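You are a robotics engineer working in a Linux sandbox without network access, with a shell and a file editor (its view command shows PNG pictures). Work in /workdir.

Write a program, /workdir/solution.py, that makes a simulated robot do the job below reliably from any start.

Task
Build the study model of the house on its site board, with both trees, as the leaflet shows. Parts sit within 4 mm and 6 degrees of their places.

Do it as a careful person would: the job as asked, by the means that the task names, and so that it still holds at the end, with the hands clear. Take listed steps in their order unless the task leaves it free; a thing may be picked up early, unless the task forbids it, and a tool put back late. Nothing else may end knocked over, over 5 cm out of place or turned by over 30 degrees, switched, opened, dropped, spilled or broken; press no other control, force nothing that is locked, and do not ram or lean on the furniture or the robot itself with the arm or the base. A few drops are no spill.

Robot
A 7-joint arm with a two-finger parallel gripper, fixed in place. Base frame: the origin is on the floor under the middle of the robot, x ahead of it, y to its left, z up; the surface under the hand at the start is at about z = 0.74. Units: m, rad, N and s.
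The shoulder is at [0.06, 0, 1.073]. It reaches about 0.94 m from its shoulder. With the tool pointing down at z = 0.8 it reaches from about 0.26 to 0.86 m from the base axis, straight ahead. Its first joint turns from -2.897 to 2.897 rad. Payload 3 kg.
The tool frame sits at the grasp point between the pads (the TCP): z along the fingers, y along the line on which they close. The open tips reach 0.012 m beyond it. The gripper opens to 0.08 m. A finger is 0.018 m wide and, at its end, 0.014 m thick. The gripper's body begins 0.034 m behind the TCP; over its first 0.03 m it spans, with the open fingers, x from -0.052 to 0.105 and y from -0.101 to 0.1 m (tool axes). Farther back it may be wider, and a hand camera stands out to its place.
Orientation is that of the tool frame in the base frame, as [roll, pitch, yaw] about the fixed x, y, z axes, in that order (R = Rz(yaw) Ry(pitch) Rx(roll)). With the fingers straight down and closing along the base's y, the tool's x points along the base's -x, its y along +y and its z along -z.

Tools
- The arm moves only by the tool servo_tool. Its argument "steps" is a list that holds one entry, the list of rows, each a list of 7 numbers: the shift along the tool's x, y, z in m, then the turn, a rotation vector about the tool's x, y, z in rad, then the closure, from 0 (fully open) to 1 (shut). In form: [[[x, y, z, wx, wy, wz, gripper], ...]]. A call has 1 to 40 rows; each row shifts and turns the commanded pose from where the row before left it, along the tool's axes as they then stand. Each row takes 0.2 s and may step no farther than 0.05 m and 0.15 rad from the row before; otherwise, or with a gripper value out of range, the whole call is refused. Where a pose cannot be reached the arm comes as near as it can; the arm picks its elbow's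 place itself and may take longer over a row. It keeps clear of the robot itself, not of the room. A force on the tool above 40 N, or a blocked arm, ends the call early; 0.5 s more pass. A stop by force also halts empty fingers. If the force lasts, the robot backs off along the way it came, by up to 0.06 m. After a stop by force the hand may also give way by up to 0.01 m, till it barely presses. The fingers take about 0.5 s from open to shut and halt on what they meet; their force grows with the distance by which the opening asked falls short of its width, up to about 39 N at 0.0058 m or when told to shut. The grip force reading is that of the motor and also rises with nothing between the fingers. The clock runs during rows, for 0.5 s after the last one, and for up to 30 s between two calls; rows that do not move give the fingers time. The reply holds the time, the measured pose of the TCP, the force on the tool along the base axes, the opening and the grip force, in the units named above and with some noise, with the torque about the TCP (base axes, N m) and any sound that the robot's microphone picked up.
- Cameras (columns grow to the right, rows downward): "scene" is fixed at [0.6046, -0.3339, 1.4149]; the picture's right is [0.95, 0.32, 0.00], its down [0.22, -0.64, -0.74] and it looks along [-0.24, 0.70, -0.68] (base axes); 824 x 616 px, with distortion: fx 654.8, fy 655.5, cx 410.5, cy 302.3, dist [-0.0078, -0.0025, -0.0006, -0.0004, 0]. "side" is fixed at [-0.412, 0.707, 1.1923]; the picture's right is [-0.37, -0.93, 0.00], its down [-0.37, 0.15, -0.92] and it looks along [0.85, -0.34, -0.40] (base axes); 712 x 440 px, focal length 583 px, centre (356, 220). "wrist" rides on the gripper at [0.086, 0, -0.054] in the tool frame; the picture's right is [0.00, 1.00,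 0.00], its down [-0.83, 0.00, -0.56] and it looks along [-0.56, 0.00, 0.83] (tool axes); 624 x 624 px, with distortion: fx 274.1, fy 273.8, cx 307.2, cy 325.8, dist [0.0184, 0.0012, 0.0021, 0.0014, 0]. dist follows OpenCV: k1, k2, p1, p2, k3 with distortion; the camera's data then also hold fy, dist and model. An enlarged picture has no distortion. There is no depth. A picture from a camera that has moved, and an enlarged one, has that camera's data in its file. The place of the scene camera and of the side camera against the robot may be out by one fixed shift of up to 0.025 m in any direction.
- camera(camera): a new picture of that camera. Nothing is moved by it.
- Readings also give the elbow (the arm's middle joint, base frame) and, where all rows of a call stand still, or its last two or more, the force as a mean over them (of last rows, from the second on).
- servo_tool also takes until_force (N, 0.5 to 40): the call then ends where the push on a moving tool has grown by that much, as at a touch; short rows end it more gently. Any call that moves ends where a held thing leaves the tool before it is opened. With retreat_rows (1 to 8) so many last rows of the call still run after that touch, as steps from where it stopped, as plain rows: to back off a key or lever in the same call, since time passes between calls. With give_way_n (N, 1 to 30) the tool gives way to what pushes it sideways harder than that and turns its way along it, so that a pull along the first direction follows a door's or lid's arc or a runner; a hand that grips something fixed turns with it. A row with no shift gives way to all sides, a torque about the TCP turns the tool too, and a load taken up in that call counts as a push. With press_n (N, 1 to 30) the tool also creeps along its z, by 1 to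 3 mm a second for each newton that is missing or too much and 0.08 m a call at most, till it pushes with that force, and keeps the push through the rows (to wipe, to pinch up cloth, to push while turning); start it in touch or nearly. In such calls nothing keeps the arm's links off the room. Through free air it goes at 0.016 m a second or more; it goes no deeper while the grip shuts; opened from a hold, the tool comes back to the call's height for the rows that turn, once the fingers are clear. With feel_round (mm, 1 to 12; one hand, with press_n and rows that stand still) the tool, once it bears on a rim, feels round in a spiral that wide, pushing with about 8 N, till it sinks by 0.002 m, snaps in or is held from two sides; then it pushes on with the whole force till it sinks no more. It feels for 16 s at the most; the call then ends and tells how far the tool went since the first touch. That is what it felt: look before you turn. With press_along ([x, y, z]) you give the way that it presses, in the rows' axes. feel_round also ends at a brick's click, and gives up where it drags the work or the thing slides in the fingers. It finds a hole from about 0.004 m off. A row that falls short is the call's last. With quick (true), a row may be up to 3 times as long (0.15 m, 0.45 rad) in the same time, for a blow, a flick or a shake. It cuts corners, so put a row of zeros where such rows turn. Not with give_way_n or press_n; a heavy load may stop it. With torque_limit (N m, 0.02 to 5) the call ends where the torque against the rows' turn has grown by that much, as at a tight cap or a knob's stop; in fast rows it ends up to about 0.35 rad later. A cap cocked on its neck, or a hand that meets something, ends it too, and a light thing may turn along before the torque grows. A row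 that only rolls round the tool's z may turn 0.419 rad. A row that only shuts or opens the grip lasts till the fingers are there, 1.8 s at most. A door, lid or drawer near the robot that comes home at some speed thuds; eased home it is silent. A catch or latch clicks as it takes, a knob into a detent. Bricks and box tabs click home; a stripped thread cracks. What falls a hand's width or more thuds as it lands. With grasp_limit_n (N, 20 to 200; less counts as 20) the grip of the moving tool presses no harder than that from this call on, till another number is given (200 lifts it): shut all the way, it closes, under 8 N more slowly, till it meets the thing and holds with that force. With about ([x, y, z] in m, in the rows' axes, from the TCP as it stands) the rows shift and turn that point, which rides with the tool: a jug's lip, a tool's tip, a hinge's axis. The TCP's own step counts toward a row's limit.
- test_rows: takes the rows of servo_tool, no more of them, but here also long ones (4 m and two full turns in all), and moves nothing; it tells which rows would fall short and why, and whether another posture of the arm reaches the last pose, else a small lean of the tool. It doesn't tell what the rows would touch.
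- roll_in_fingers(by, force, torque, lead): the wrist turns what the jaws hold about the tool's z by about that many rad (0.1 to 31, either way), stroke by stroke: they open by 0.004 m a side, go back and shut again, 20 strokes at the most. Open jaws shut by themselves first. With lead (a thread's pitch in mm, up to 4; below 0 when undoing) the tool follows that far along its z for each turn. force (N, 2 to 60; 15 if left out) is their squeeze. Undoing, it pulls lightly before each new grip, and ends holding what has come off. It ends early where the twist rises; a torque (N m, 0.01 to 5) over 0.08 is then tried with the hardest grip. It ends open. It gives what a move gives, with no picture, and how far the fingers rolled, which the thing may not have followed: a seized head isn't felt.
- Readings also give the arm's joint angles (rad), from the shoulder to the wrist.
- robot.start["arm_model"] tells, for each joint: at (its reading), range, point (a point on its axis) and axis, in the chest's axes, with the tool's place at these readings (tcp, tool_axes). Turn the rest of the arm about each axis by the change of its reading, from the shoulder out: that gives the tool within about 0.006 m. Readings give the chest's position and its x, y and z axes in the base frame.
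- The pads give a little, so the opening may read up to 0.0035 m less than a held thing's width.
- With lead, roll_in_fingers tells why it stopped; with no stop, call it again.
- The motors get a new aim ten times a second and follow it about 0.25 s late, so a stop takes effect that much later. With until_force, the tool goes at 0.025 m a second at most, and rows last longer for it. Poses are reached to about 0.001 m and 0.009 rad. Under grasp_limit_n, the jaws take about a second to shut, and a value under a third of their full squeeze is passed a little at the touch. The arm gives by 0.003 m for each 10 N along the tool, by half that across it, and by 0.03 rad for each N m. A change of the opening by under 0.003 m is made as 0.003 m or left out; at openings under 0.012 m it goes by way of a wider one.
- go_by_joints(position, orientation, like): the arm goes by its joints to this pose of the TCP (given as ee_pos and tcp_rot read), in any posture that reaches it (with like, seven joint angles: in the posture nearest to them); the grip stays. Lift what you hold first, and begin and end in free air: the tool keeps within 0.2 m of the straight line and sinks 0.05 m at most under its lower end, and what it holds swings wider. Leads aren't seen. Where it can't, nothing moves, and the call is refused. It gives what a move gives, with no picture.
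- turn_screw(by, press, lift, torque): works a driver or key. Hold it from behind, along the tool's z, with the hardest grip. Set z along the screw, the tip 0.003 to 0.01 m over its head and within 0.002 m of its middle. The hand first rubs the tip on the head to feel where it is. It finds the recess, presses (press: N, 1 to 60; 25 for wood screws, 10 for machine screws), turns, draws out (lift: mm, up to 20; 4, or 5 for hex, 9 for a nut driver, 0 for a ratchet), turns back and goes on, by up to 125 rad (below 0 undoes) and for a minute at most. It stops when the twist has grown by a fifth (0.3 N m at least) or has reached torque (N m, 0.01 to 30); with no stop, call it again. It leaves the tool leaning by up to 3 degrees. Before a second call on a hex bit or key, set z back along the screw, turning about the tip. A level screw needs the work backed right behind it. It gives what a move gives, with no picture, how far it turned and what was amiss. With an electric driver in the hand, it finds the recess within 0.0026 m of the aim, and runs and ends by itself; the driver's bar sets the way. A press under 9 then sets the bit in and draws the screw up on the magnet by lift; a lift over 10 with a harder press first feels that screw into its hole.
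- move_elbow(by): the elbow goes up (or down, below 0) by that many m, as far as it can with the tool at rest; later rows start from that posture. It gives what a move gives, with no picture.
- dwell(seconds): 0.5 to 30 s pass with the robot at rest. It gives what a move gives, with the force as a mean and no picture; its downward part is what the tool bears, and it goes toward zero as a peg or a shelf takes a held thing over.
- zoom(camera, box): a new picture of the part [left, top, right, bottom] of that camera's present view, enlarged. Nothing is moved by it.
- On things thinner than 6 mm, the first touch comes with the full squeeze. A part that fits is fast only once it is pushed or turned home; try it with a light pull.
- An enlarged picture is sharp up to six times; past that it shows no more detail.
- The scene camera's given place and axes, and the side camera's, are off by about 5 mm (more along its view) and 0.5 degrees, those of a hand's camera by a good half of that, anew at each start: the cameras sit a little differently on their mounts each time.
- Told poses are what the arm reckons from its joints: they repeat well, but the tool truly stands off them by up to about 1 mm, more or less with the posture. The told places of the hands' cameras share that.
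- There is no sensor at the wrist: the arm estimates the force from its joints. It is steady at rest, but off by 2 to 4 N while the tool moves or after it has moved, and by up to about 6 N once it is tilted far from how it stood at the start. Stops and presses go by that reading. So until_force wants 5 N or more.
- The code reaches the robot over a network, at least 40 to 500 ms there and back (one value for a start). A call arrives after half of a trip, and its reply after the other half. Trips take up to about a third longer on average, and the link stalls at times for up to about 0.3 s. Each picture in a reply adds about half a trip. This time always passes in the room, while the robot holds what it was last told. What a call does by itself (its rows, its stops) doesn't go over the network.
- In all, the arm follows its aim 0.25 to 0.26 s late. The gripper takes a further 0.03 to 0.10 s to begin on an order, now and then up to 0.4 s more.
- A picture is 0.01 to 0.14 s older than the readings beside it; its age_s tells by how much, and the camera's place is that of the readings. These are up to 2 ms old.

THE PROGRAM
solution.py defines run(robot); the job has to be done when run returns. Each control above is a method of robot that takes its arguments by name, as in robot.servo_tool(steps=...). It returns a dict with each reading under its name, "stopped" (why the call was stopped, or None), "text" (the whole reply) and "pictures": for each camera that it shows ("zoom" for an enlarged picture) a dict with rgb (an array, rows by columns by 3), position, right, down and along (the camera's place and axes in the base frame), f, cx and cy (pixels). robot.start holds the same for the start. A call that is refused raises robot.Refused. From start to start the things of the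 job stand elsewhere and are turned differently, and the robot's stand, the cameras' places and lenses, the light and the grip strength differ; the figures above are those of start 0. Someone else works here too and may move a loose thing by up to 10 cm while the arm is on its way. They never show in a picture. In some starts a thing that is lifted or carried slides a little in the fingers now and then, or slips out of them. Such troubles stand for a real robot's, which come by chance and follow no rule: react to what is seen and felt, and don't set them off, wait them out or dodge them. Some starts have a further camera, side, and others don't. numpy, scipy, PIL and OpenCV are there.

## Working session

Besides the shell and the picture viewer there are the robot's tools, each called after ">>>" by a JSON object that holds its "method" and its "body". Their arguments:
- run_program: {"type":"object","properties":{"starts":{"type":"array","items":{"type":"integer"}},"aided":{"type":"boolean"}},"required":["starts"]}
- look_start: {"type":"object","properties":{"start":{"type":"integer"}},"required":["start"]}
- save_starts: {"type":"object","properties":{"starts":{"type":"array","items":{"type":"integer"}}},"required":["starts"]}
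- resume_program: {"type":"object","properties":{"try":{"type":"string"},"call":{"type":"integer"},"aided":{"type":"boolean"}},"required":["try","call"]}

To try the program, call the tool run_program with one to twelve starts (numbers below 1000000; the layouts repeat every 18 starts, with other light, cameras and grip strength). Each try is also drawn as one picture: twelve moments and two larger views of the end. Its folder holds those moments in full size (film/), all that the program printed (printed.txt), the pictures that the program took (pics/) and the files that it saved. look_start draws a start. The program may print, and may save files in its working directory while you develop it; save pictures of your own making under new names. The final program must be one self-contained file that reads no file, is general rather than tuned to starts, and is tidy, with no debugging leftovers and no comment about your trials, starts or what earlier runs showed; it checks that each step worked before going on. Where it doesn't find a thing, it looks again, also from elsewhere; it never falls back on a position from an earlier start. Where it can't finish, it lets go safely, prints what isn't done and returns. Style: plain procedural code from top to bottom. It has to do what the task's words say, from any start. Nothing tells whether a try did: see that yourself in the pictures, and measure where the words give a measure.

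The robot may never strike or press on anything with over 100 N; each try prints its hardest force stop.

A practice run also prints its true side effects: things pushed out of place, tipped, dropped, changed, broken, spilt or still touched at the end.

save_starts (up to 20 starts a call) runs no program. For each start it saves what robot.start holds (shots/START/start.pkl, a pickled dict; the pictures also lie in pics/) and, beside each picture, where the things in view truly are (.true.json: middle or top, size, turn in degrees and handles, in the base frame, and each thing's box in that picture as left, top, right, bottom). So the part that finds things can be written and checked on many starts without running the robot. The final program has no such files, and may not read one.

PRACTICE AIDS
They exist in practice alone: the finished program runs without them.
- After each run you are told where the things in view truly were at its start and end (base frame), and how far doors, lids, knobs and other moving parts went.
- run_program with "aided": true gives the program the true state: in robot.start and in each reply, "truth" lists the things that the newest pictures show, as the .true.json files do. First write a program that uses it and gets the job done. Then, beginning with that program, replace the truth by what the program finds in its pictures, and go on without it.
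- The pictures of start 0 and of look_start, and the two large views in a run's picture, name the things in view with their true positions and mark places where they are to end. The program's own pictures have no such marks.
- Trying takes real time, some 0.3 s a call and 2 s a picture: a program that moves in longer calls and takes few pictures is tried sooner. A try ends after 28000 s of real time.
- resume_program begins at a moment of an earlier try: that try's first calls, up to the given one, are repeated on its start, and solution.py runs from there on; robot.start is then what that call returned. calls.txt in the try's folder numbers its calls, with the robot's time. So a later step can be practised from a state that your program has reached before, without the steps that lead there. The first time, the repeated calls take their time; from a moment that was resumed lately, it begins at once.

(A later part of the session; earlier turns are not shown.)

```bash
cd /workdir; cat src/a_math.py src/b_shape.py src/c_kit.py src/e_arm.py
```

```text
"""Builds the study model of the house on its site board, in the order of the leaflet."""
import functools
import itertools

import cv2
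import numpy as np
from numpy.linalg import inv, norm
from scipy.spatial import ConvexHull
from scipy.spatial.transform import Rotation

MM = 0.001
PI = np.pi
UP = np.array([0.0, 0.0, 1.0])
OVAL = np.array([1.0, 1.0, 1.1])
TABLE_HEIGHT = 0.74
WIDEST = 0.08
HAND_SIGMA = (0.4 * MM, 0.4 * MM, 0.4 * MM, 0.001, 0.001, 0.001)
ON_A_TOP = (10 * MM, 10 * MM, 0, 0, 0, 0.15)
NEAR_A_TOP = (10 * MM, 10 * MM, 1 * MM, 0.005, 0.005, 0.05)
ANYHOW = (5 * MM, 5 * MM, 5 * MM, 0.15, 0.15, 0.15)
FIRMLY_HELD = (1 * MM, 0.5 * MM, 0.5 * MM, 0.01, 0.005, 0.02)
LOOSELY_HELD = (4 * MM, 0.5 * MM, 4 * MM, 0.03, 0.15, 0.03)
SURE = 0.66
PLAY = 7 * MM
HOVER = 15 * MM
PAD_AREA = 216
POOR_HOLD = 5.0


def require(condition, trouble):
    """Breaks off the present action unless the condition holds. The job then goes on from what is known."""
    if not condition:
        raise RuntimeError(trouble)


# ---------------------------------------------------------------- poses

def pose(R=np.eye(3), p=(0, 0, 0)):
    T = np.eye(4)
    T[:3, :3] = R
    T[:3, 3] = p
    return T


def shift(x=0.0, y=0.0, z=0.0):
    return pose(p=(x, y, z))


def turn(x=0.0, y=0.0, z=0.0):
    return pose(cv2.Rodrigues(np.array([x, y, z], float))[0])


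def rotvec(R):
    return Rotation.from_matrix(R[:3, :3]).as_rotvec()


def from_six(d):
    return shift(*d[:3]) @ turn(*d[3:])


def to_six(T):
    return np.r_[T[:3, 3], rotvec(T)]


def apply(T, points):
    return np.asarray(points) @ T[:3, :3].T + T[:3, 3]


def wrap(angle):
    return (angle + PI) % (2 * PI) - PI


def yaw_of(T):
    return np.arctan2(T[1, 0], T[0, 0])


def unit(v):
    return v / np.maximum(norm(v, axis=-1, keepdims=True), 1e-12)


def inland(corners, points):
    """How far the points lie within the hull of some corners, seen from above."""
    lines = ConvexHull(corners).equations
    return -(points[..., :2] @ lines[:, :2].T + lines[:, 2]).max(-1)


# ---------------------------------------------------------------- shapes

def inside(shape, points, margin=0.0):
    """Tells which points, given in the shape's own frame, lie in its material."""
    def in_box(box, grow):
        return np.all((points > box[0] - grow) & (points < box[1] + grow), axis=-1)

    def in_rod(rod, grow):
        x, y, radius, low, high = rod
        return ((np.hypot(points[..., 0] - x, points[..., 1] - y) < radius + grow)
                & (points[..., 2] > low - grow) & (points[..., 2] < high + grow))

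    hit = np.zeros(points.shape[:-1], bool)
    for box in shape["boxes"]:
        hit |= in_box(box, margin)
    for rod in shape["rods"]:
        hit |= in_rod(rod, margin)
    for height, radius in shape["balls"]:
        hit |= norm((points - height * UP) / OVAL, axis=-1) < radius + margin
    for box in shape["cuts"]:
        hit &= ~in_box(box, -margin)
    for hole in shape["holes"]:
        hit &= ~in_rod(hole, -margin)
    return hit


def spaced(low, high, step):
    count = max(1, int((high - low) / step + 0.37))
    return low + (np.arange(count) + 0.5) * (high - low) / count


def edge_rows(points, along, first, second, bevel, colour, rounded=False):
    """Rows of edge samples: place, direction, the normals of both faces, bevel, colour, roundness, edge number."""
    rows = np.zeros((len(points), 16))
    rows[:, 0:3], rows[:, 3:6], rows[:, 6:9], rows[:, 9:12] = points, along, first, second
    rows[:, 12:15] = bevel, list(COLOURS).index(colour), rounded
    return rows


def box_edges(shape, box, bevel, colour, step):
    """Samples those edges of a box that are outer edges of the whole shape."""
    rows = []
    axes = np.eye(3)
    quadrants = np.array([[1, 1], [1, -1], [-1, 1], [-1, -1]])
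    for a, b, c in ((0, 1, 2), (1, 2, 0), (2, 0, 1)):
        for i, j in itertools.product((0, 1), repeat=2):
            run = spaced(box[0, a] + 0.8 * MM, box[1, a] - 0.8 * MM, step)
            points = np.outer(run, axes[a]) + box[i, b] * axes[b] + box[j, c] * axes[c]
            filled = inside(shape, points[:, None] + 0.1 * MM * quadrants @ axes[[b, c]])
            keep = filled.sum(1) == 1
            side = -quadrants[filled.argmax(1)][keep]
            rows.append(edge_rows(points[keep], axes[a], side[:, :1] * axes[b], side[:, 1:] * axes[c], bevel, colour))
    return rows


def box_faces(box, step):
    """Samples the faces of a box: rows of place and normal."""
    rows = []
    for axis, side in itertools.product(range(3), (0, 1)):
        runs = [[box[side, k]] if k == axis else spaced(box[0, k], box[1, k], step) for k in range(3)]
        points = np.array(list(itertools.product(*runs)))
        rows.append(np.c_[points, np.tile(np.eye(3)[axis] * (2 * side - 1), (len(points), 1))])
    return np.vstack(rows)


def ring(count, offset=0.0):
    angles = (np.arange(count) + offset) * 2 * PI / count
    return np.c_[np.cos(angles), np.sin(angles), np.zeros(count)]


def make_shape(colours, boxes=(), cuts=(), holes=(), rods=(), balls=(), paint=(), bevel=1.0, step=2.0, symmetry=1):
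    """Makes a shape from measures in mm.

    A box or cut is (x, y, length, width, bottom, top), a rod or hole (x, y, radius, bottom, top), a ball
    (height, radius) and a patch of blue paint (x, y, length, width, height). The last colour is that of
    the last solid.
    """
    def corners(items):
        return np.array([[[x - a / 2, y - b / 2, low], [x + a / 2, y + b / 2, high]]
                         for x, y, a, b, low, high in items]).reshape(-1, 2, 3) * MM

    shape = {"boxes": corners(boxes), "cuts": corners(cuts), "holes": np.reshape(holes, (-1, 5)) * MM,
             "rods": np.reshape(rods, (-1, 5)) * MM, "balls": np.reshape(balls, (-1, 2)) * MM, "symmetry": symmetry}
    step, bevel, main = step * MM, bevel * MM, colours[0]
    edges, faces, lumps = [], [], shape.setdefault("lumps", {})
    for number, box in enumerate(shape["boxes"]):
        colour = colours[-1] if number == len(boxes) - 1 else main
        edges += box_edges(shape, box, bevel, colour, step)
        faces.append((box_faces(box, 2 * step), colour))
        lumps.setdefault(colour, []).append(list(itertools.product(*box.T)))
    for box in shape["cuts"]:
        edges += box_edges(shape, box, 0, main, 0.6 * step)
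    for x, y, radius, low, high in shape["holes"]:
        out = ring(16)
        edges.append(edge_rows(out * radius + [x, y, high], np.cross(UP, out), UP, -out, 0, main))
        if low <= 0:
            edges.append(edge_rows(out * radius + [x, y, low], np.cross(UP, out), -UP, -out, 0, main))
    for x, y, radius, low, high in shape["rods"]:
        middles = [[x, y, z] for z in spaced(low + MM, high - 2 * MM, step)]
        edges.append(np.vstack([edge_rows(ring(32) * radius + middle, UP, ring(32, -0.5), ring(32, 0.5), 0, main, True)
                                for middle in middles]))
        faces += [(np.c_[ring(8) * radius + middle, ring(8)], main) for middle in middles]
        out = ring(16)
        z, normal = (low, -UP) if low <= 0 else (high, UP)
        edges.append(edge_rows(out * radius + [x, y, z], np.cross(UP, out), normal, out, bevel, main, True))
        lumps.setdefault(main, []).append(np.vstack([out * radius + [x, y, z] for z in (low, high)]))
    for height, radius in shape["balls"]:
        out = np.vstack([ring(12) * np.sqrt(1 - z * z) + z * UP for z in spaced(-1, 1, 0.2)])
        lumps[colours[-1]] = [out * radius * OVAL + height * UP]
        faces.append((np.c_[lumps[colours[-1]][0], unit(out / OVAL)], colours[-1]))
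    skin = np.vstack([np.c_[rows, np.full(len(rows), list(COLOURS).index(colour))] for rows, colour in faces])
    for x, y, a, b, z in paint:
        patch = corners([(x, y, a, b, z - 9, z)])
        rows = np.vstack(box_edges(dict(shape, boxes=patch), patch[0], 0, "blue", step))
        edges.append(rows[rows[:, 2] > (z - 0.1) * MM])
        lumps["blue"] = [edges[-1][:, :3]]
        skin[inside(dict(shape, boxes=patch), skin[:, :3], 0.1 * MM), 6] = list(COLOURS).index("blue")
    below, above = skin[:, :3] - 0.1 * MM * skin[:, 3:6], skin[:, :3] + 0.1 * MM * skin[:, 3:6]
    shape["skin"] = skin[inside(shape, below) & ~inside(shape, above)]
    shape["edges"] = np.vstack(edges)
    shape["edges"][:, 15] = np.repeat(1 + np.arange(len(edges)), [len(rows) for rows in edges])
    points = shape["points"] = np.vstack([shape["edges"][:, :3], shape["skin"][:, :3]])
    shape["bounds"] = np.array([points.min(0), points.max(0)])
    shape["middle"] = shape["bounds"].mean(0)
    shape["centre"] = shape["skin"][:, :3].mean(0)
    shape["radius"] = norm(points - shape["middle"], axis=1).max()
    return shape



# ---------------------------------------------------------------- the kit and the leaflet's steps

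# Colours as (log red/green, log blue/green, log brightness) against the board's, each with its spread.
COLOURS = {
    "board": (0.0, 0.0, -0.05, 0.04, 0.05, 0.3),
    "rack": (0.035, 0.0, -0.35, 0.04, 0.05, 0.3),
    "pine": (-0.025, 0.0, -0.08, 0.045, 0.06, 0.33),
    "beam": (0.2, -0.065, -0.6, 0.06, 0.065, 0.35),
    "red": (0.5, 0.03, -0.65, 0.11, 0.06, 0.35),
    "blue": (-0.41, 0.315, -0.18, 0.09, 0.05, 0.3),
    "white": (-0.085, 0.165, 0.03, 0.035, 0.045, 0.27),
    "grey": (-0.115, 0.215, -0.13, 0.03, 0.035, 0.22),
    "dark": (-0.155, 0.245, -0.8, 0.035, 0.035, 0.2),
    "leaf": (-0.41, -0.26, -0.48, 0.06, 0.08, 0.33),
    "table": (-0.34, 0.1, -0.66, 0.065, 0.045, 0.35),
}
TABLE = list(COLOURS).index("table")
TO_HUES = np.array([[1, 0, 1 / 3], [-1, -1, 1 / 3], [0, 1, 1 / 3]], np.float32)
SHAPES = {
    "site board": make_shape(
        ["board"], [(0, 0, 280, 190, 0, 18)],
        cuts=[(-100, 42, 12.6, 48.6, 8, 18), (-36, 60, 80.6, 12.6, 8, 18), (42, 13.5, 48.6, 12.6, 8, 18),
              (-45, 26, 12.6, 12.6, 8, 18), (56, 56, 12.6, 12.6, 8, 18), (26, -72, 12.6, 12.6, 8, 18),
              (58, -72, 12.6, 12.6, 8, 18), (-21, -40, 66.6, 26.6, 8, 18)],
        holes=[(113, 30, 5.3, 8, 18), (-110, -60, 5.3, 8, 18)], paint=[(106.5, -45, 43, 70, 18.05)], step=3),
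    "leaflet": make_shape(["white"], [(0, 148, 425, 296, 0, 3)], bevel=0.1, step=6),
    "wall rack": make_shape(
        ["rack"], [(0, 0, 170, 190, 0, 16)], step=3,
        cuts=[(0, 70, 81.6, 13.6, 6, 16)] + [(x, y, 49.6, 13.6, 6, 16) for x in (-42, 42) for y in (0, -70)]),
    "column rack": make_shape(
        ["rack"], [(0, 0, 110, 160, 0, 16)], step=3, holes=[(x, 58, 5.4, 6, 16) for x in (-33, 33)],
        cuts=[(x, y, 13.6, 13.6, 6, 16) for x in (-25, 25) for y in (-60, -5)]),
    "red wall": make_shape(["red"], [(0, 0, 48, 12, 0, 64)], bevel=0.8, symmetry=2),
    "blue wall": make_shape(["blue"], [(0, 0, 48, 12, 0, 64)], bevel=0.8, symmetry=2),
    "window wall": make_shape(
        ["white"], [(0, 0, 80, 12, 0, 64)], cuts=[(x, 0, 20, 12.01, 28, 50) for x in (-18, 18)], bevel=0.8, symmetry=2),
    "notched wall": make_shape(
        ["white"], [(0, 0, 48, 12, 0, 52)], bevel=0.8, symmetry=2,
        cuts=[(0, 0, 16, 12.01, 17, 36)] + [(x, 0, 10.6, 12.01, 47, 52.01) for x in (-15, 15)]),
    "column": make_shape(["pine"], [(0, 0, 12, 12, 0, 64)], rods=[(0, 0, 2.85, 64, 72.7)], bevel=1.0, symmetry=4),
    "staircase": make_shape(
        ["pine"], [(-29 + 8 * k, 0, 8, 26, 0, 17 + 8.5 * k) for k in range(7)] + [(28, 0, 10, 26, 0, 76.2)], bevel=0.7),
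    "long slab": make_shape(
        ["grey"], [(0, 0, 180, 56, 0, 12)], cuts=[(x, 0, 12.6, 48.6, 5, 12) for x in (-65, 45)],
        holes=[(-25, -16, 3.3, -0.01, 12), (76, 14, 3.3, -0.01, 12)], bevel=0.85),
    "terrace slab": make_shape(
        ["grey"], [(0, 0, 56, 98, 0, 12)], holes=[(x, -36, 3.3, -0.01, 12) for x in (-16, 16)], bevel=0.85),
    "beam": make_shape(
        ["beam"], [(0, 0, 144, 10, 0, 16)], cuts=[(x, 0, 12.6, 10.01, -0.01, 4) for x in (-55, 55)],
        bevel=0.85, symmetry=2),
    "roof": make_shape(
        ["dark", "blue"], [(0, 0, 96.2, 18.8, 0, 11), (0, 0, 156, 56, 11, 20), (0, 0, 50, 22, 20, 33.5)], symmetry=2),
    "tree": make_shape(["pine", "leaf"], rods=[(0, 0, 5, 0, 50)], balls=[(58, 18)], bevel=0.8, symmetry=24),
}
PLAIN = ("red wall", "blue wall")
FURNISHINGS = ("leaflet", "wall rack", "column rack")
LEAFLET_LEAN = np.radians(60.6)

# The places that the racks offer: the rack, what it holds, x and y in mm.
RACK_SLOTS = ([("wall rack", "wall", x, y) for x, y in ((0, 70), (-42, 0), (42, 0), (-42, -70), (42, -70))]
              + [("column rack", "column", x, y) for x in (-25, 25) for y in (-60, -5)])
RACK_FLOOR = 6 * MM

# The leaflet: each part, its foot on the board (mm), its turn (degrees) and the earlier steps that it fits into.
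STEPS = [
    ("blue wall", 42, 13.5, 8, 0, ()),
    ("red wall", -100, 42, 8, 90, ()),
    ("window wall", -36, 60, 8, 0, ()),
    ("column", -45, 26, 8, 0, ()),
    ("column", 56, 56, 8, 0, ()),
    ("column", 26, -72, 8, 0, ()),
    ("column", 58, -72, 8, 0, ()),
    ("staircase", -21, -40, 8, 0, ()),
    ("long slab", -20, 42, 72, 0, (3, 4)),
    ("terrace slab", 42, -36, 72, 0, (5, 6)),
    ("notched wall", -85, 42, 77, 90, (8,)),
    ("notched wall", 25, 42, 77, 90, (8,)),
    ("beam", -30, 27, 120, 0, (10, 11)),
    ("beam", -30, 57, 120, 0, (10, 11)),
    ("roof", -30, 42, 125, 0, (12, 13)),
    ("tree", 113, 30, 8, 0, ()),
    ("tree", -110, -60, 8, 0, ()),
]
PARTS = [step[0] for step in STEPS]


# ---------------------------------------------------------------- moving the arm

def solid(boxes):
    """A bare shape, good for hiding things and for keeping clear of them."""
    boxes = np.reshape(boxes, (-1, 2, 3))
    low, high = boxes[:, 0].min(0), boxes[:, 1].max(0)
    corners = np.array([corner for box in boxes for corner in itertools.product(*box.T)])
    return {"boxes": boxes, "cuts": (), "rods": (), "balls": (), "corners": corners,
            "bounds": np.array([low, high]), "middle": (low + high) / 2, "radius": norm(high - low) / 2}


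@functools.lru_cache(maxsize=None)
def hand_shape(opening):
    """The gripper's body, the box and the camera on it, the wrist and both fingers, in the tool frame."""
    half = opening / 2 / MM
    boxes = [(-18, -104, -41, 18, 104, -34), (-34, -104, -112, 34, 104, -40), (-54, -25, -103, -30, 25, -48),
             (30, -22, -132, 113, 22, -35), (-60, -102, -330, 60, 60, -110)]
    for width, thickness, low, high in ((9, 14, -8, 12), (10, 18, -15, -8), (11, 22, -22, -15), (11, 28, -34, -22)):
        boxes += [(-width, half, low, width, half + thickness, high), (-width, -half - thickness, low, width, -half, high)]
    return solid(np.array(boxes) * MM)


def robot_solids(job):
    """The hand and the arm as they stand, as far as they may hide things."""
    joints = [job["shoulder"] - 0.35 * UP, job["shoulder"], np.array(job["reading"]["elbow"]),
              apply(job["hand"], -0.21 * UP)]
    solids = [(hand_shape(round(job["reading"]["opening"], 3)), job["hand"], 1 * MM)]
    for start, end in zip(joints, joints[1:]):
        along = unit(end - start)
        side = unit(np.cross(along, [0.01, 0.02, 1.0]))
        limb = solid([-0.085, -0.085, -0.05, 0.085, 0.085, norm(end - start)])
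        solids.append((limb, pose(np.c_[side, np.cross(along, side), along], start), 1 * MM))
    return solids


def let_go(job):
    """Ends the record that a part is held. It counts as not found, last seen where the hand had it."""
    part, job["held"] = job["held"], None
    part["found"] = False
    set_pose(part, where(part))


def take_reading(job, reply, free_air=True):
    """Takes in a reply. Rows count from the commanded pose, which is never told: a filter keeps track of it."""
    hand = pose(Rotation.from_euler("xyz", reply["tcp_rot"]).as_matrix(), reply["ee_pos"])
    job.update(reading=reply, hand=hand, hand_link=link(hand, HAND_SIGMA))
    scatter = np.diag([0.4 * MM] * 3 + [0.003] * 3) ** 2
    miss = np.r_[hand[:3, 3] - job["aim"][:3, 3], rotvec(hand @ inv(job["aim"]))]
    if reply["stopped"] or (free_air and (norm(miss[:3]) > 4 * MM or norm(miss[3:]) > 0.03)):
        job.update(aim=hand, aim_doubt=4 * scatter)
    elif free_air:
        gain = job["aim_doubt"] @ inv(job["aim_doubt"] + scatter)
        step = gain @ miss
        job["aim"] = pose(turn(*step[3:])[:3, :3] @ job["aim"][:3, :3], job["aim"][:3, 3] + step[:3])
        job["aim_doubt"] = job["aim_doubt"] - gain @ job["aim_doubt"] + 0.002 * scatter
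    if reply["stopped"]: note(job, "STOP", reply["stopped"], reply["ee_pos"], reply["contact_force"], reply["opening"])  #dbg
    part = job["held"]
    if part:
        part["chain"][0] = job["hand_link"]
        if abs(reply["opening"] - part["width"] + 1 * MM) > 4.5 * MM:
            let_go(job)
        require(part["found"], f"the {part['kind']} slipped out of the fingers")
    require(not reply["stopped"], f"the arm was stopped ({reply['stopped']})")


def rows_through(job, poses, stride=None):
    """The rows that lead through the poses; with a stride, they are cut short enough to be run."""
    rows, last = [], job["aim"]
    for T in poses:
        step = to_six(inv(last) @ T)
        count = 1 + int(max(norm(step[:3]) / stride, norm(step[3:]) / 0.145)) if stride else 1
        between = [from_six(step * k / count) for k in range(count + 1)]
        rows += [to_six(inv(a) @ b).tolist() + [job["closure"]] for a, b in zip(between, between[1:])]
        last = T
    return rows


def move(job, poses, stride=0.048, free_air=True, **options):
    """Moves the tool through the poses."""
    rows = rows_through(job, poses, stride)
    lever = np.eye(6)
    lever[:3, 3:] = np.cross(poses[-1][:3, 3] - job["aim"][:3, 3], np.eye(3))
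    for first in range(0, len(rows), 40):
        reply = job["robot"].servo_tool(steps=[rows[first:first + 40]], **options)
        if reply["stopped"]:
            break
    job.update(aim=poses[-1], aim_doubt=lever @ job["aim_doubt"] @ lever.T)
    take_reading(job, reply, free_air)
    require(not free_air or norm(job["hand"][:3, 3] - poses[-1][:3, 3]) < 5 * MM, "the arm fell short")


def set_fingers(job, *openings):
    """Takes the fingers through the openings."""
    rows = [[0.0] * 6 + [float(np.clip(1 - opening / WIDEST, 0, 1))] for opening in openings]
    job["closure"] = rows[-1][6]
    take_reading(job, job["robot"].servo_tool(steps=[rows]), free_air=False)


def in_reach(job, poses):
    try:
        reply = job["robot"].test_rows(steps=[rows_through(job, poses)])
    except job["robot"].Refused:
        note(job, "test refused")  #dbg
        return False
    if reply.get("would fall short"): note(job, "short:", len(poses), reply["would fall short"][:200])  #dbg
    return not reply.get("would fall short")


def to_polar(job, T):
    """A tool pose as bearing and distance from the shoulder, height, the wrist's roll and the tool's lean."""
    offset = T[..., :2, 3] - job["shoulder"][:2]
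    bearing = np.arctan2(offset[..., 1], offset[..., 0])
    heading = np.arctan2(-T[..., 1, 0] - T[..., 0, 1], T[..., 1, 1] - T[..., 0, 0])
    roll = wrap(bearing - heading - job["rolls"].mean()) + job["rolls"].mean()
    lean = np.arccos(np.clip(-T[..., 2, 2], -1, 1)) / np.maximum(np.hypot(T[..., 2, 0], T[..., 2, 1]), 1e-6)
    return np.stack([bearing, norm(offset, axis=-1), T[..., 2, 3], roll, -lean * T[..., 2, 1], lean * T[..., 2, 0]], -1)


def from_polar(job, bearing, distance, height, roll, lean_x=0.0, lean_y=0.0):
    return (shift(*job["shoulder"][:2]) @ turn(z=bearing) @ shift(distance, 0, height)
            @ turn(z=-roll) @ turn(y=PI) @ turn(lean_x, lean_y))


def obstacles(job, without=()):
    """Points on all that the hand must not meet."""
    clouds = [apply(where(thing), SHAPES[thing["kind"]]["points"]) for thing in job["things"]
              if thing["chain"] and not any(thing is other for other in without)]
    clouds += [camera["T"][:3, 3] + 0.05 * ring(8) + z * UP for camera in job["fixed"].values() for z in (-0.04, 0.04)]
    return np.vstack(clouds)


def gap(points, shape, T, most=0.03):
    """The room between the points and a bare shape, up to the given most."""
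    local = apply(inv(T), points)
    for axis in (2, 0, 1):
        local = local[np.abs(local[:, axis] - shape["middle"][axis]) < np.ptp(shape["bounds"][:, axis]) / 2 + most]
    for low, high in shape["boxes"]:
        beyond = np.maximum(np.maximum(low - local, local - high), 0)
        most = min(most, np.sqrt(np.einsum("ij,ij->i", beyond, beyond).min(initial=1)))
    return most


def route(job, start, goal, points=None, bodies=()):
    """The way up, round the shoulder at the lowest clear height, and down. Bodies are (shape, pose in the hand)."""
    a, b = to_polar(job, start), to_polar(job, goal)
    length = norm(start[:2, 3] - goal[:2, 3])
    share = np.linspace(0, 1, 4 + 3 * int(max(length / 0.09, norm(a[3:] - b[3:]) / 0.56)))
    way = a + share[:, None] * (b - a)
    pull = np.clip(np.minimum(share, 1 - share) * length / 0.2, 0, 1)
    way[:, 1] += pull * (np.clip(way[:, 1], 0.36, 0.6) - way[:, 1])
    way[:, 2] = max(a[2], b[2])
    for place in way:
        while place[2] < job["table"] + 0.4 and any(
                gap(points, shape, from_polar(job, *place) @ T, 0.02) < 0.019 for shape, T in bodies):
            way[:, 2] += 0.01
    across = [from_polar(job, *place) for place in way[::3]]
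    return across[:1] + across + across[-1:] + [goal]


def moving_bodies(job):
    bodies = [(hand_shape(WIDEST), np.eye(4))]
    if job["held"]:
        bodies.append((solid(SHAPES[job["held"]["kind"]]["bounds"]), inv(job["hand"]) @ where(job["held"])))
    return bodies + [(hand_shape(0.03), np.eye(4)), (hand_shape(0.0), np.eye(4))]


def travel(job, goal):
    """Takes the hand to a pose in free air. Tells whether the arm can go that way."""
    way = route(job, job["aim"], goal, obstacles(job, [job["held"]]), moving_bodies(job))
    if not in_reach(job, way):
        return False
    move(job, way)
    return True


def raised(job, tool):
    """The tool pose straight above this one in which the hand and what it holds clear the loose parts."""
    lowest = min(apply(tool @ T, shape["corners"])[:, 2].min() for shape, T in moving_bodies(job))
    return shift(z=max(job["table"] + 0.1 - lowest, 0.04)) @ tool


def rise(job):
    """Takes the hand straight up, clear of what stands near it."""
    goal = raised(job, shift(z=job["table"] - job["aim"][2, 3]) @ job["aim"])
    goal[2, 3] = max(goal[2, 3], job["aim"][2, 3])
    points = obstacles(job, [job["held"]])
    while goal[2, 3] < job["table"] + 0.25 and any(
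            gap(points, shape, goal @ T) < 0.02 for shape, T in moving_bodies(job)):
        goal[2, 3] += 0.01
    if goal[2, 3] > job["aim"][2, 3] + 2 * MM:
        move(job, [goal], 0.02)


def stand_back(job):
    """Takes the empty hand high over the near side of the table, with the elbow straight above the arm."""
    bearing = to_polar(job, where(job["board"]))[0]
    home = from_polar(job, bearing, 0.42, job["table"] + 0.3, -0.6)
    travel(job, home)
    angles = list(job["reading"]["joint angles"])
    angles[0], angles[2], angles[4], angles[6] = bearing, 0.0, 0.0, -0.6
    orientation = Rotation.from_matrix(home[:3, :3]).as_euler("xyz")
    reply = job["robot"].go_by_joints(position=home[:3, 3].tolist(), orientation=orientation.tolist(), like=angles)
    note(job, "HOME", np.array(job["reading"]["joint angles"]), np.array(reply["joint angles"]))  #dbg
    job.update(aim=home, aim_doubt=np.eye(6))
    take_reading(job, reply)


def wound_up(job):
    """Tells whether the elbow has drifted to one side."""
    sideways = wrap(to_polar(job, job["hand"])[0] - to_polar(job, where(job["board"]))[0])
    return abs(job["reading"]["joint angles"][2]) > 0.55 + 0.5 * abs(sideways)
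```

```bash
cd /workdir; cat src/h_hold.py src/g_find.py
```

```text
# ---------------------------------------------------------------- choosing a hold

def face_holds(shape, axis, low, high, swings):
    """The holds on one pair of parallel faces, which only the soft pads may touch: the tool's poses and their costs."""
    runs = [[(low + high) / 2] if k == axis else spaced(*shape["bounds"][:, k], MM) for k in range(3)]
    points = np.array(list(itertools.product(*runs)))

    def sides(margin):
        across = np.eye(3)[axis] * ((high - low) / 2 + margin)
        return inside(shape, points + across).astype(int) + inside(shape, points - across)

    points = points[sides(-2 * MM) > 0]
    jutting = sides(0.2 * MM) > 0
    faces = (sides(-0.2 * MM) == 2) & ~jutting
    centre = np.where(np.arange(3) == axis, (low + high) / 2, shape["centre"])
    tools, shares = [], []
    for frame in pose(np.roll(np.eye(3), 1 - axis, axis=1), centre) @ swings:
        x, _, z = apply(inv(frame), points).T
        for side in np.arange(-12, 13) * max(2 * MM, np.abs(x).max() / 12):
            deepest = (z - 15.7 * MM * jutting)[np.abs(x - side) < 10 * MM].min(initial=1) + 1.5 * MM
            on_pad = z[faces & (np.abs(x - side) < 8 * MM)]
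            for depth in deepest - np.array([0, 2, 4, 6]) * MM:
                share = np.sum(on_pad < depth + 11.5 * MM) / PAD_AREA
                if share > 0.14:
                    tools.append(frame @ shift(side, 0, depth))
                    shares.append(share)
    tools, shares = np.reshape(tools, (-1, 4, 4)), np.array(shares)
    lever = norm(tools[:, :3, 3] - shape["centre"], axis=1) + norm(tools[:, :2, 3] - shape["centre"][:2], axis=1)
    return tools, 0.3 / shares - 1.7 * shares + lever / 0.08 - 0.7 * np.log(1 + faces.sum())


@functools.lru_cache(maxsize=None)
def holds(kind):
    """All ways to hold a part: the tool's poses in the part's frame, the widths, and how poor each hold is."""
    shape, found = SHAPES[kind], []
    swings = np.array([turn(y=k * PI / 24) @ turn(z=flip) for k in range(48) for flip in (0, PI)])
    for height, radius in shape["balls"]:
        tools = np.concatenate([twin @ swings @ shift(z=-5.5 * MM) for twin in twins(kind, shift(z=height))])
        found.append((tools, np.full(len(tools), 2 * radius), np.zeros(len(tools))))
    boxes = [*shape["boxes"], shape["bounds"]] if len(shape["boxes"]) else []
    for axis, low, high in sorted({(axis, *box[:, axis].round(5)) for box in boxes for axis in range(3)}):
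        if high - low < WIDEST - PLAY:
            tools, costs = face_holds(shape, axis, low, high, swings)
            found.append((tools, np.full(len(tools), high - low), costs))
    tools, widths, costs = (np.concatenate(column) for column in zip(*found))
    return tools, widths, costs - costs.min()


def ramp(value, easy, limit):
    """A cost that grows from 0 at the easy value to 1 at the limit, and is infinite beyond."""
    share = np.maximum((value - easy) / (limit - easy), 0)
    return np.where(share > 1, np.inf, share ** 2)


def awkwardness(job, tools, widths):
    """How badly each of many tool poses suits the arm.

    That is infinite out of reach, where the hand meets the table, and where the wrist leans out into the room.
    """
    polar = to_polar(job, tools)
    flange = tools[:, :3, 3] - 0.212 * tools[:, :3, 2] - job["shoulder"]
    along = (flange * tools[:, :3, 2]).sum(1)
    stretch = np.hypot(along, norm(np.cross(flange, tools[:, :3, 2]), axis=1) - 0.088)
    spare_roll = np.ptp(job["rolls"]) / 2 - np.abs(polar[:, 3] - job["rolls"].mean())
    lean = np.arccos(np.clip(-tools[:, 2, 2], -1, 1))
    room = inland(np.vstack([job["top"], job["shoulder"][:2]]), tools[:, :3, 3] - 0.3 * tools[:, :3, 2])
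    lowest = (tools[:, 2, 3] + (tools[:, 2, :3] @ hand_shape(0.0)["corners"].T).min(1)
              - np.abs(tools[:, 2, 1]) * (widths + PLAY) / 2)
    return (3 * lean + ramp(lean, 0.5, 1.1) + ramp(stretch, 0.66, 0.715) + ramp(stretch, 0.22, 0.14)
            + ramp(spare_roll, 0.5, 0.1) + np.where(lean > 0.4, ramp(room, 0.05, -0.03), 0)
            + np.where(lowest < job["table"] + (-MM if job["held"] else 1.5 * MM), np.inf, 0))


def crowding(points, own_points, tool, width):
    """How near the hand comes to other things when it stands round a part; infinite where it would touch."""
    hand = hand_shape(round(width + PLAY, 3))
    if gap(own_points, hand, tool, 2 * MM) < 1.5 * MM:
        return np.inf
    return 2 * float(ramp(gap(points, hand, tool, 10 * MM), 10 * MM, 1.2 * MM))


def blindness(job, tool, backdrop):
    """How much of the held part the cameras would not see in this tool pose, or not see before the bare table."""
    part = job["held"]
    points = apply(tool @ inv(job["hand_link"]["T"]) @ where(part), SHAPES[part["kind"]]["skin"][::7, :3])
    solids = [(SHAPES[thing["kind"]], where(thing), 4 * MM * backdrop) for thing in known(job) if thing is not part]
    solids.append((hand_shape(round(part["width"], 3)), tool, 0))
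    shares = []
    for camera in [tool @ job["mount"]["T"]] + [job["fixed"][name]["T"] for name in job["trusted"]]:
        eye = camera[:3, 3]
        ends = eye + (points - eye) * np.clip((job["table"] - eye[2]) / (points[:, 2:] - eye[2]), 1, 5 if backdrop else 1)
        aside = abs(unit(eye - tool[:3, 3]) @ tool[:3, 1])
        shares.append((1 - hidden(eye, ends, solids).mean()) * (min(1, 0.1 + 2 * aside) if backdrop and shares else 1))
    return 1.7 - shares[0] - 0.7 * max(shares[1:], default=0)


def prospects(job, kind, targets):
    """For each target pose, how awkward the further moves between them would be until the part stands upright."""
    values = np.array([0.0 if T[2, 2] > 0.9 else 99.0 for T in targets])
    if values.any():
        grips, widths, costs = holds(kind)
        table = np.array([awkwardness(dict(job, held=None), T @ grips, widths) for T in targets])
        for _ in range(3):
            values = np.minimum(values, 2 + (table + costs + (table + values[:, None]).min(0)).min(1))
    return values


def choose_hold(job, part, targets, without=()):
    """The best hold by which the part gets to one of the target poses: its grip, width and target, or None."""
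    T, own = where(part), SHAPES[part["kind"]]["points"][:0 if job["held"] else None]
    if job["held"]:
        grips, widths, costs = (inv(T) @ job["hand_link"]["T"])[None], np.array([part["width"]]), np.zeros(1)
    else:
        grips, widths, costs = holds(part["kind"])
        costs = costs + awkwardness(job, T @ grips, widths)
        grips, widths, costs = (column[np.isfinite(costs)] for column in (grips, widths, costs))
    totals = np.array([costs + awkwardness(job, target @ grips, widths) + later
                       for target, later in zip(targets, prospects(job, part["kind"], targets))])
    points = obstacles(job, [part, *without])
    near = [points[norm(points[:, :2] - place[:2, 3], axis=1) < 0.3] for place in [*targets, T]]
    taken, put = {0} if job["held"] else set(), set()
    for _ in range(4000 if totals.size else 0):
        t, g = np.unravel_index(totals.argmin(), totals.shape)
        start, end = T @ grips[g], targets[t] @ grips[g]
        if not np.isfinite(totals[t, g]):
            break
        if g not in taken:
            taken.add(g)
            totals[:, g] += crowding(near[-1], apply(T, own), start, widths[g])
        elif (t, g) not in put:
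            put.add((t, g))
            totals[t, g] += crowding(near[t], apply(targets[t], own), end, widths[g])
            totals[t, g] += blindness(job, shift(z=HOVER) @ end, False) if job["held"] else 0
        else:
            alike = np.einsum("nij,ij->n", grips[:, :3, :3], grips[g, :3, :3]) > 2.99
            way = [] if job["held"] else route(job, job["aim"], start) + [shift(z=0.1) @ start]
            if way and not in_reach(job, way):
                totals[:, alike] = np.inf
            elif not in_reach(job, way + route(job, way[-1] if way else job["aim"], end)):
                totals[t, alike] = np.inf
            else:
                note(job, "hold", part["kind"], len(taken), len(put), totals[t, g], "at", grips[g][:3, 3] * 1000, "w", widths[g] * 1000, "pick", to_polar(job, start)[[1, 3, 4, 5]], "put", to_polar(job, end)[[1, 3, 4, 5]])  #dbg
                return {"grip": grips[g], "width": widths[g], "target": targets[t], "cost": totals[t, g]}
    note(job, "NO HOLD", part["kind"], totals.shape, len(taken), len(put))  #dbg
    return None


def bare_places(job, count):
    """The middles of the widest bare stretches of the table that are in easy reach."""
    cell, chosen = 0.01, []
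    corner, bare = top_grid(job, cell)
    cells = ((obstacles(job, [job["held"]])[:, :2] - corner) / cell).astype(int)
    bare[tuple(cells[np.all((cells >= 0) & (cells < bare.shape), axis=1)].T)] = 0
    places = np.argwhere(bare) * cell + corner
    room = cv2.distanceTransform(bare, cv2.DIST_L2, 5)[bare > 0] * cell
    strain = np.maximum(np.abs(norm(places - job["shoulder"][:2], axis=1) - 0.5) - 0.15, 0)
    worth = np.minimum(room, 0.13) - 0.3 * strain
    for _ in range(count):
        chosen.append(shift(*places[worth.argmax()], job["table"]))
        worth[norm(places - chosen[-1][:2, 3], axis=1) < 0.1] = -1
    return chosen


def free_spots(job, part):
    """Poses on the table in which the part can be set aside."""
    points, bounds = obstacles(job, [part]), solid(SHAPES[part["kind"]]["bounds"])
    spots = [place @ turn(z=k * PI / 4) @ rest
             for place, k, rest in itertools.product(bare_places(job, 4), range(8), rests_of(part["kind"]))]
    return [T for T in spots if inland(job["top"], apply(T, bounds["corners"])).min() > 0 and gap(points, bounds, T) > 0.02]


def rests_of(kind):
    """The ways in which a part rests safely on a level top, with its centre over the origin."""
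    shape, rests = SHAPES[kind], []
    tips = [turn(x=k * PI / 2) for k in range(4)] + [turn(y=PI / 2), turn(y=-PI / 2)]
    for height, radius in shape["balls"]:
        tips = [np.eye(4)] + twins(kind, turn(x=np.arccos((radius - shape["rods"][0, 2]) / height)))[::3]
    for tip in tips @ shift(*-shape["centre"]):
        points = apply(tip, shape["points"])
        depth = -points[:, 2].min()
        sole = points[points[:, 2] < MM - depth, :2]
        if len(shape["balls"]) or min(*sole.max(0), *-sole.min(0)) > 0.05 * depth:
            rests.append(shift(z=depth) @ tip)
    return rests


def set_pose(thing, T, sigma=ON_A_TOP, base=(), anchor=None):
    """Sets a thing's pose. It rides on the base chain, and fits move it about the anchor."""
    anchor = shift(*apply(T, SHAPES[thing["kind"]]["centre"])) if anchor is None else anchor
    thing["link"].update(link(inv(where({"chain": base})) @ anchor, sigma))
    thing["offset"].update(link(inv(anchor) @ T))
    thing["chain"] = [*base, thing["link"], thing["offset"]]


def overlaps(job, thing):
    """Tells whether the thing would share its room with the table or with a known thing."""
    shape = SHAPES[thing["kind"]]
    core = apply(where(thing), shape["skin"][::5, :3] - 2 * MM * shape["skin"][::5, 3:6])
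    sunk = thing is not job["board"] and core[:, 2].min() < job["table"] - 2 * MM
    return sunk or any(inside(SHAPES[other["kind"]], apply(inv(where(other)), core)).mean() > 0.05
                       for other in known(job) if other is not thing)


def best_views(views, thing, others, count):
    """The views that show the most of the thing."""
    worth = [np.sqrt(outline(view, thing, others)["scale"]).sum() for view in views]
    return [views[k] for k in np.argsort(worth)[::-1][:count] if worth[k] > 0]


def try_pose(job, thing, views, T, sigma, reach):
    """Fits the thing from a pose that is out by up to the reach (mm). Returns how well its edges fit, and where."""
    set_pose(thing, T, sigma)
    views = best_views(views, thing, known(job), 3 + (sigma == ANYHOW))
    fit(views, [thing], [thing["link"]], known(job), [step for step in (20, 12, 7, 4, 2.5, 1.5) if step <= reach])
    return agreement(views, thing, known(job))[0], where(thing)


def try_guess(job, thing, views, T, sigma, reach):
    """Like try_pose, for a place where the thing has not been seen yet: colours, room and past errors count too."""
    score, T = try_pose(job, thing, views, T, sigma, reach)
    views = best_views(views, thing, known(job), 3) if score > 0.3 else []
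    refuted = any(kind == thing["kind"] and apart(kind, T, other) < 3 * MM for kind, other in job["refuted"])
    if agreement(views[:1], thing, known(job))[1] < 0.07 or overlaps(job, thing):
        return 0.0, T
    return score * colour_match(views, thing, known(job)) - 0.15 * refuted, T


def follow(job, thing, views):
    """Fits a thing afresh where it was last seen. Tells whether it is still there."""
    before = where(thing)
    score, T = try_pose(job, thing, views, before, NEAR_A_TOP, 4)
    for sigma in (NEAR_A_TOP, ANYHOW):
        if score < 0.75:
            score, T = max((score + 0.05, T), try_pose(job, thing, views, before, sigma, 7), key=lambda result: result[0])
    note(job, "follow", thing["kind"], score, to_six(inv(before) @ T) * 1000)  #dbg
    thing["found"] = score > 0.6
    set_pose(thing, T if thing["found"] else before)
    return thing["found"]


def best_fit(job, thing, views, guesses, sigma=ON_A_TOP):
    """Fits the thing from each guess, and leaves it in the pose that is borne out best. Tells whether that will do."""
    shape, results = SHAPES[thing["kind"]], []
    before = where(thing) if thing["chain"] else None
    for reach, T in itertools.product((4, max(7, shape["radius"] / MM / 4)), guesses):
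        if not results or max(score for score, _ in results) < 0.88:
            results.append(try_guess(job, thing, views, T, sigma, reach))
    score, T = max(results, key=lambda result: result[0], default=(0, None))
    flips = [turn(z=PI)] * (shape["symmetry"] == 1) + [turn(x=PI), turn(y=PI), np.eye(4)] * (sigma == ANYHOW)
    for flip in flips if score > 0.3 else ():
        results.append(try_guess(job, thing, views, T @ shift(*shape["middle"]) @ flip @ shift(*-shape["middle"]), sigma, 7))
    score, T = max(results, key=lambda result: result[0], default=(0, None))
    if results: note(job, "fit", thing["kind"], SCORES[:3], np.sort([r[0] for r in results])[::-1][:3], T[:3, 3] * 1000, "up", T[2, :3]); SCORES.clear()  #dbg
    thing.update(score=score, found=score > (0.55 if thing["kind"] in FURNISHINGS else SURE))
    if thing["found"] or before is not None:
        set_pose(thing, T if thing["found"] else before)
    else:
        thing["chain"] = []
    return thing["found"]


def rack_places(job, kind):
    """The poses in which a known rack would hold a part of this kind, or a rack of this kind the known parts."""
    places = []
    for (rack, ending, x, y), other in itertools.product(RACK_SLOTS, known(job)):
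        slot = shift(x * MM, y * MM, RACK_FLOOR)
        if other["kind"] == rack and kind.endswith(ending):
            places.append(where(other) @ slot)
        elif kind == rack and other["kind"].endswith(ending) and where(other)[2, 3] > job["table"] + 3 * MM:
            places += [twin @ inv(slot) for twin in twins(other["kind"], where(other))]
    return sorted(places, key=lambda T: -sum(apart(kind, T, other) < 0.015 for other in places))[:5]


def find(job, thing, views, sigma=ON_A_TOP):
    """Looks for a thing all over the views."""
    kind, shape = thing["kind"], SHAPES[thing["kind"]]
    if kind == "leaflet":
        facing = turn(z=to_polar(job, where(job["board"]))[0] - PI / 2 - 1.0) @ shift(z=2 * MM) @ turn(x=LEAFLET_LEAN)
        return best_fit(job, thing, views, search(job, kind, views, [(facing, 2.0)], 4))
    if best_fit(job, thing, views, rack_places(job, kind)):
        return True
    levels = (0, RACK_FLOOR) if kind.endswith(("wall", "column")) else (0,)
    guesses = [search(job, kind, views, [(shift(z=level), 2 * PI / shape["symmetry"])], 4) for level in levels]
    return best_fit(job, thing, views, sum(guesses, []), sigma)


def look_down_from(job, bearing, distance, roll, lean=0.0, points=None):
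    """Takes the hand high over the table and returns a list with the wrist camera's view from there."""
    goal = from_polar(job, bearing, np.clip(distance, 0.34, 0.66), job["table"] + 0.31, roll, 0.0, lean)
    return look(job, "wrist", points) if travel(job, goal) else []


def find_board(job):
    """Looks from above wherever the fixed cameras suggest a board, and then all along the table."""
    board, places = job["board"], []
    for name in job["fixed"]:
        places += [to_polar(job, T)[:2] for T in search(job, board["kind"], look(job, name), [(np.eye(4), 2 * PI)], 1)]
    start = to_polar(job, job["hand"])
    places += [(start[0] + offset, 0.5) for offset in (0.0, 0.5, -0.5)]
    for bearing, distance in places:
        views = look_down_from(job, bearing, distance - 0.08, 0.0)
        if views and find(job, board, views, (0.01, 0.01, 0.005, 0.01, 0.01, 0.15)):
            return
    raise RuntimeError("the site board was not found")


def calibrate_wrist(job):
    """Views the board from four sides to learn how the wrist camera sits. Returns the wide views taken meanwhile."""
    board, wide, close = job["board"], [], []
    bearing, distance = to_polar(job, where(board))[:2]
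    for roll, lean, back in ((0.0, 0.0, 0.06), (PI / 2, 0.3, 0.04), (-PI / 2, 0.3, 0.04), (-PI, 0.0, 0.02)):
        views = look_down_from(job, bearing + back * np.sin(roll) / distance, distance - back * np.cos(roll), roll, lean)
        wide += views
        close += look(job, "wrist", around(board, 5 * MM)) if views else []
    results = []
    for T in [shift(*where(board)[:2, 3], job["table"]) @ turn(z=yaw_of(where(board)) + half) for half in (0, PI)]:
        for one in [job["mount"]] + [view["chain"][0] for view in close]:
            one["T"] = one["prior"]
        set_pose(board, T, (0.01, 0.01, 0.3 * MM, 0, 0, 0.1))
        fit(close, [board], [job["mount"], board["link"]], [], (8, 5, 3))
        fit(close, [board], [job["mount"], board["link"]] + [view["chain"][0] for view in close], [], (2, 1.5))
        results.append((agreement(close, board, [])[0], where(board), job["mount"]["T"]))
    _, T, job["mount"]["T"] = max(results, key=lambda result: result[0])
    job["table"] = T[2, 3]
    set_pose(board, T)
    fit(close, [board], [board["link"]] + [view["chain"][0] for view in close], [], (2, 1.5))
    note(job, "mount", to_six(inv(job["mount"]["prior"]) @ job["mount"]["T"]) * 1000, "table", job["table"] * 1000, np.array([r[0] for r in results]))  #dbg
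    dump(job, "calib", close)  #dbg
    return wide


def calibrate_fixed(job):
    """Learns how the fixed cameras truly sit, by the known things. A camera is trusted once the board fits well."""
    board = job["board"]
    for name, camera in job["fixed"].items():
        views, results = look(job, name, around(board, 0.06)), []
        offsets = [np.zeros(3)] if name in job["trusted"] else [np.zeros(3), *0.013 * ring(6), *0.026 * ring(12)]
        for T in [camera["T"] @ shift(*offset) for offset in offsets]:
            camera["T"] = T
            fit(views, known(job), [camera], known(job), (3, 2, 1.5) if name in job["trusted"] else (12, 8, 5, 3, 2, 1.5))
            score, seen = agreement(views, board, known(job))
            results.append((score * (seen > 0.15), camera["T"]))
            if score > 0.93:
                break
        score, camera["T"] = max(results, key=lambda result: result[0])
        if score > 0.85:
            job["trusted"].add(name)
        note(job, name, to_six(inv(camera["prior"]) @ camera["T"]) * 1000, np.array([r[0] for r in results]))  #dbg


def fixed_views(job, points=None, names=("scene", "side")):
    """New views of those fixed cameras whose true place is known."""
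    return [view for name in names if name in job["trusted"] for view in look(job, name, points)]


def survey(job):
    """Finds the board, learns the cameras' places by it, and looks for all the other things."""
    find_board(job)
    views = calibrate_wrist(job)
    calibrate_fixed(job)
    bearing = to_polar(job, where(job["board"]))[0]
    for offset in (-0.55, 0.55):
        views += look_down_from(job, bearing + offset, 0.55, 0.0) + fixed_views(job, names=["scene"])
    dump(job, "survey", views)  #dbg
    find_top(job, views)
    for thing in 2 * job["things"][1:]:
        if thing["score"] < 0.8:
            thing["found"] = False
            find(job, thing, views)
    calibrate_fixed(job)


def new_thing(kind):
    return {"kind": kind, "link": {}, "offset": {}, "chain": [], "found": False, "score": 0.0, "step": None,
            "stood aside": False}


def new_job(robot):
    start = robot.start
    hand = pose(Rotation.from_euler("xyz", start["tcp_rot"]).as_matrix(), start["ee_pos"])
    mount = inv(hand) @ told_camera(start["pictures"]["wrist"])
    shoulder = np.add(start["chest position"], start["arm_model"]["point"][1])
    things = [new_thing(kind) for kind in ("site board", *FURNISHINGS, *PARTS)]
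    job = {"robot": robot, "things": things, "board": things[0], "held": None, "table": TABLE_HEIGHT,
           "shoulder": shoulder, "top": shoulder[:2] + ring(16)[:, :2],
           "rolls": np.array(start["arm_model"]["range"][6]), "aim": hand, "aim_doubt": np.eye(6), "closure": 0.0,
           "told_mount": mount, "mount": link(mount, [4 * MM] * 3 + [0.008] * 3), "casts": {}, "trusted": set(), "refuted": [],
           "trouble": "no hold brings the part to its seat",
           "fixed": {name: link(told_camera(picture), [0.02] * 3 + [0.01] * 3)
                     for name, picture in start["pictures"].items() if name != "wrist"}}
    right = unit(np.multiply(start["pictures"]["scene"]["right"], [1, 1, 0]))
    job["axes"] = np.array([right, np.cross(UP, right)])
    take_reading(job, start)
    return job
```

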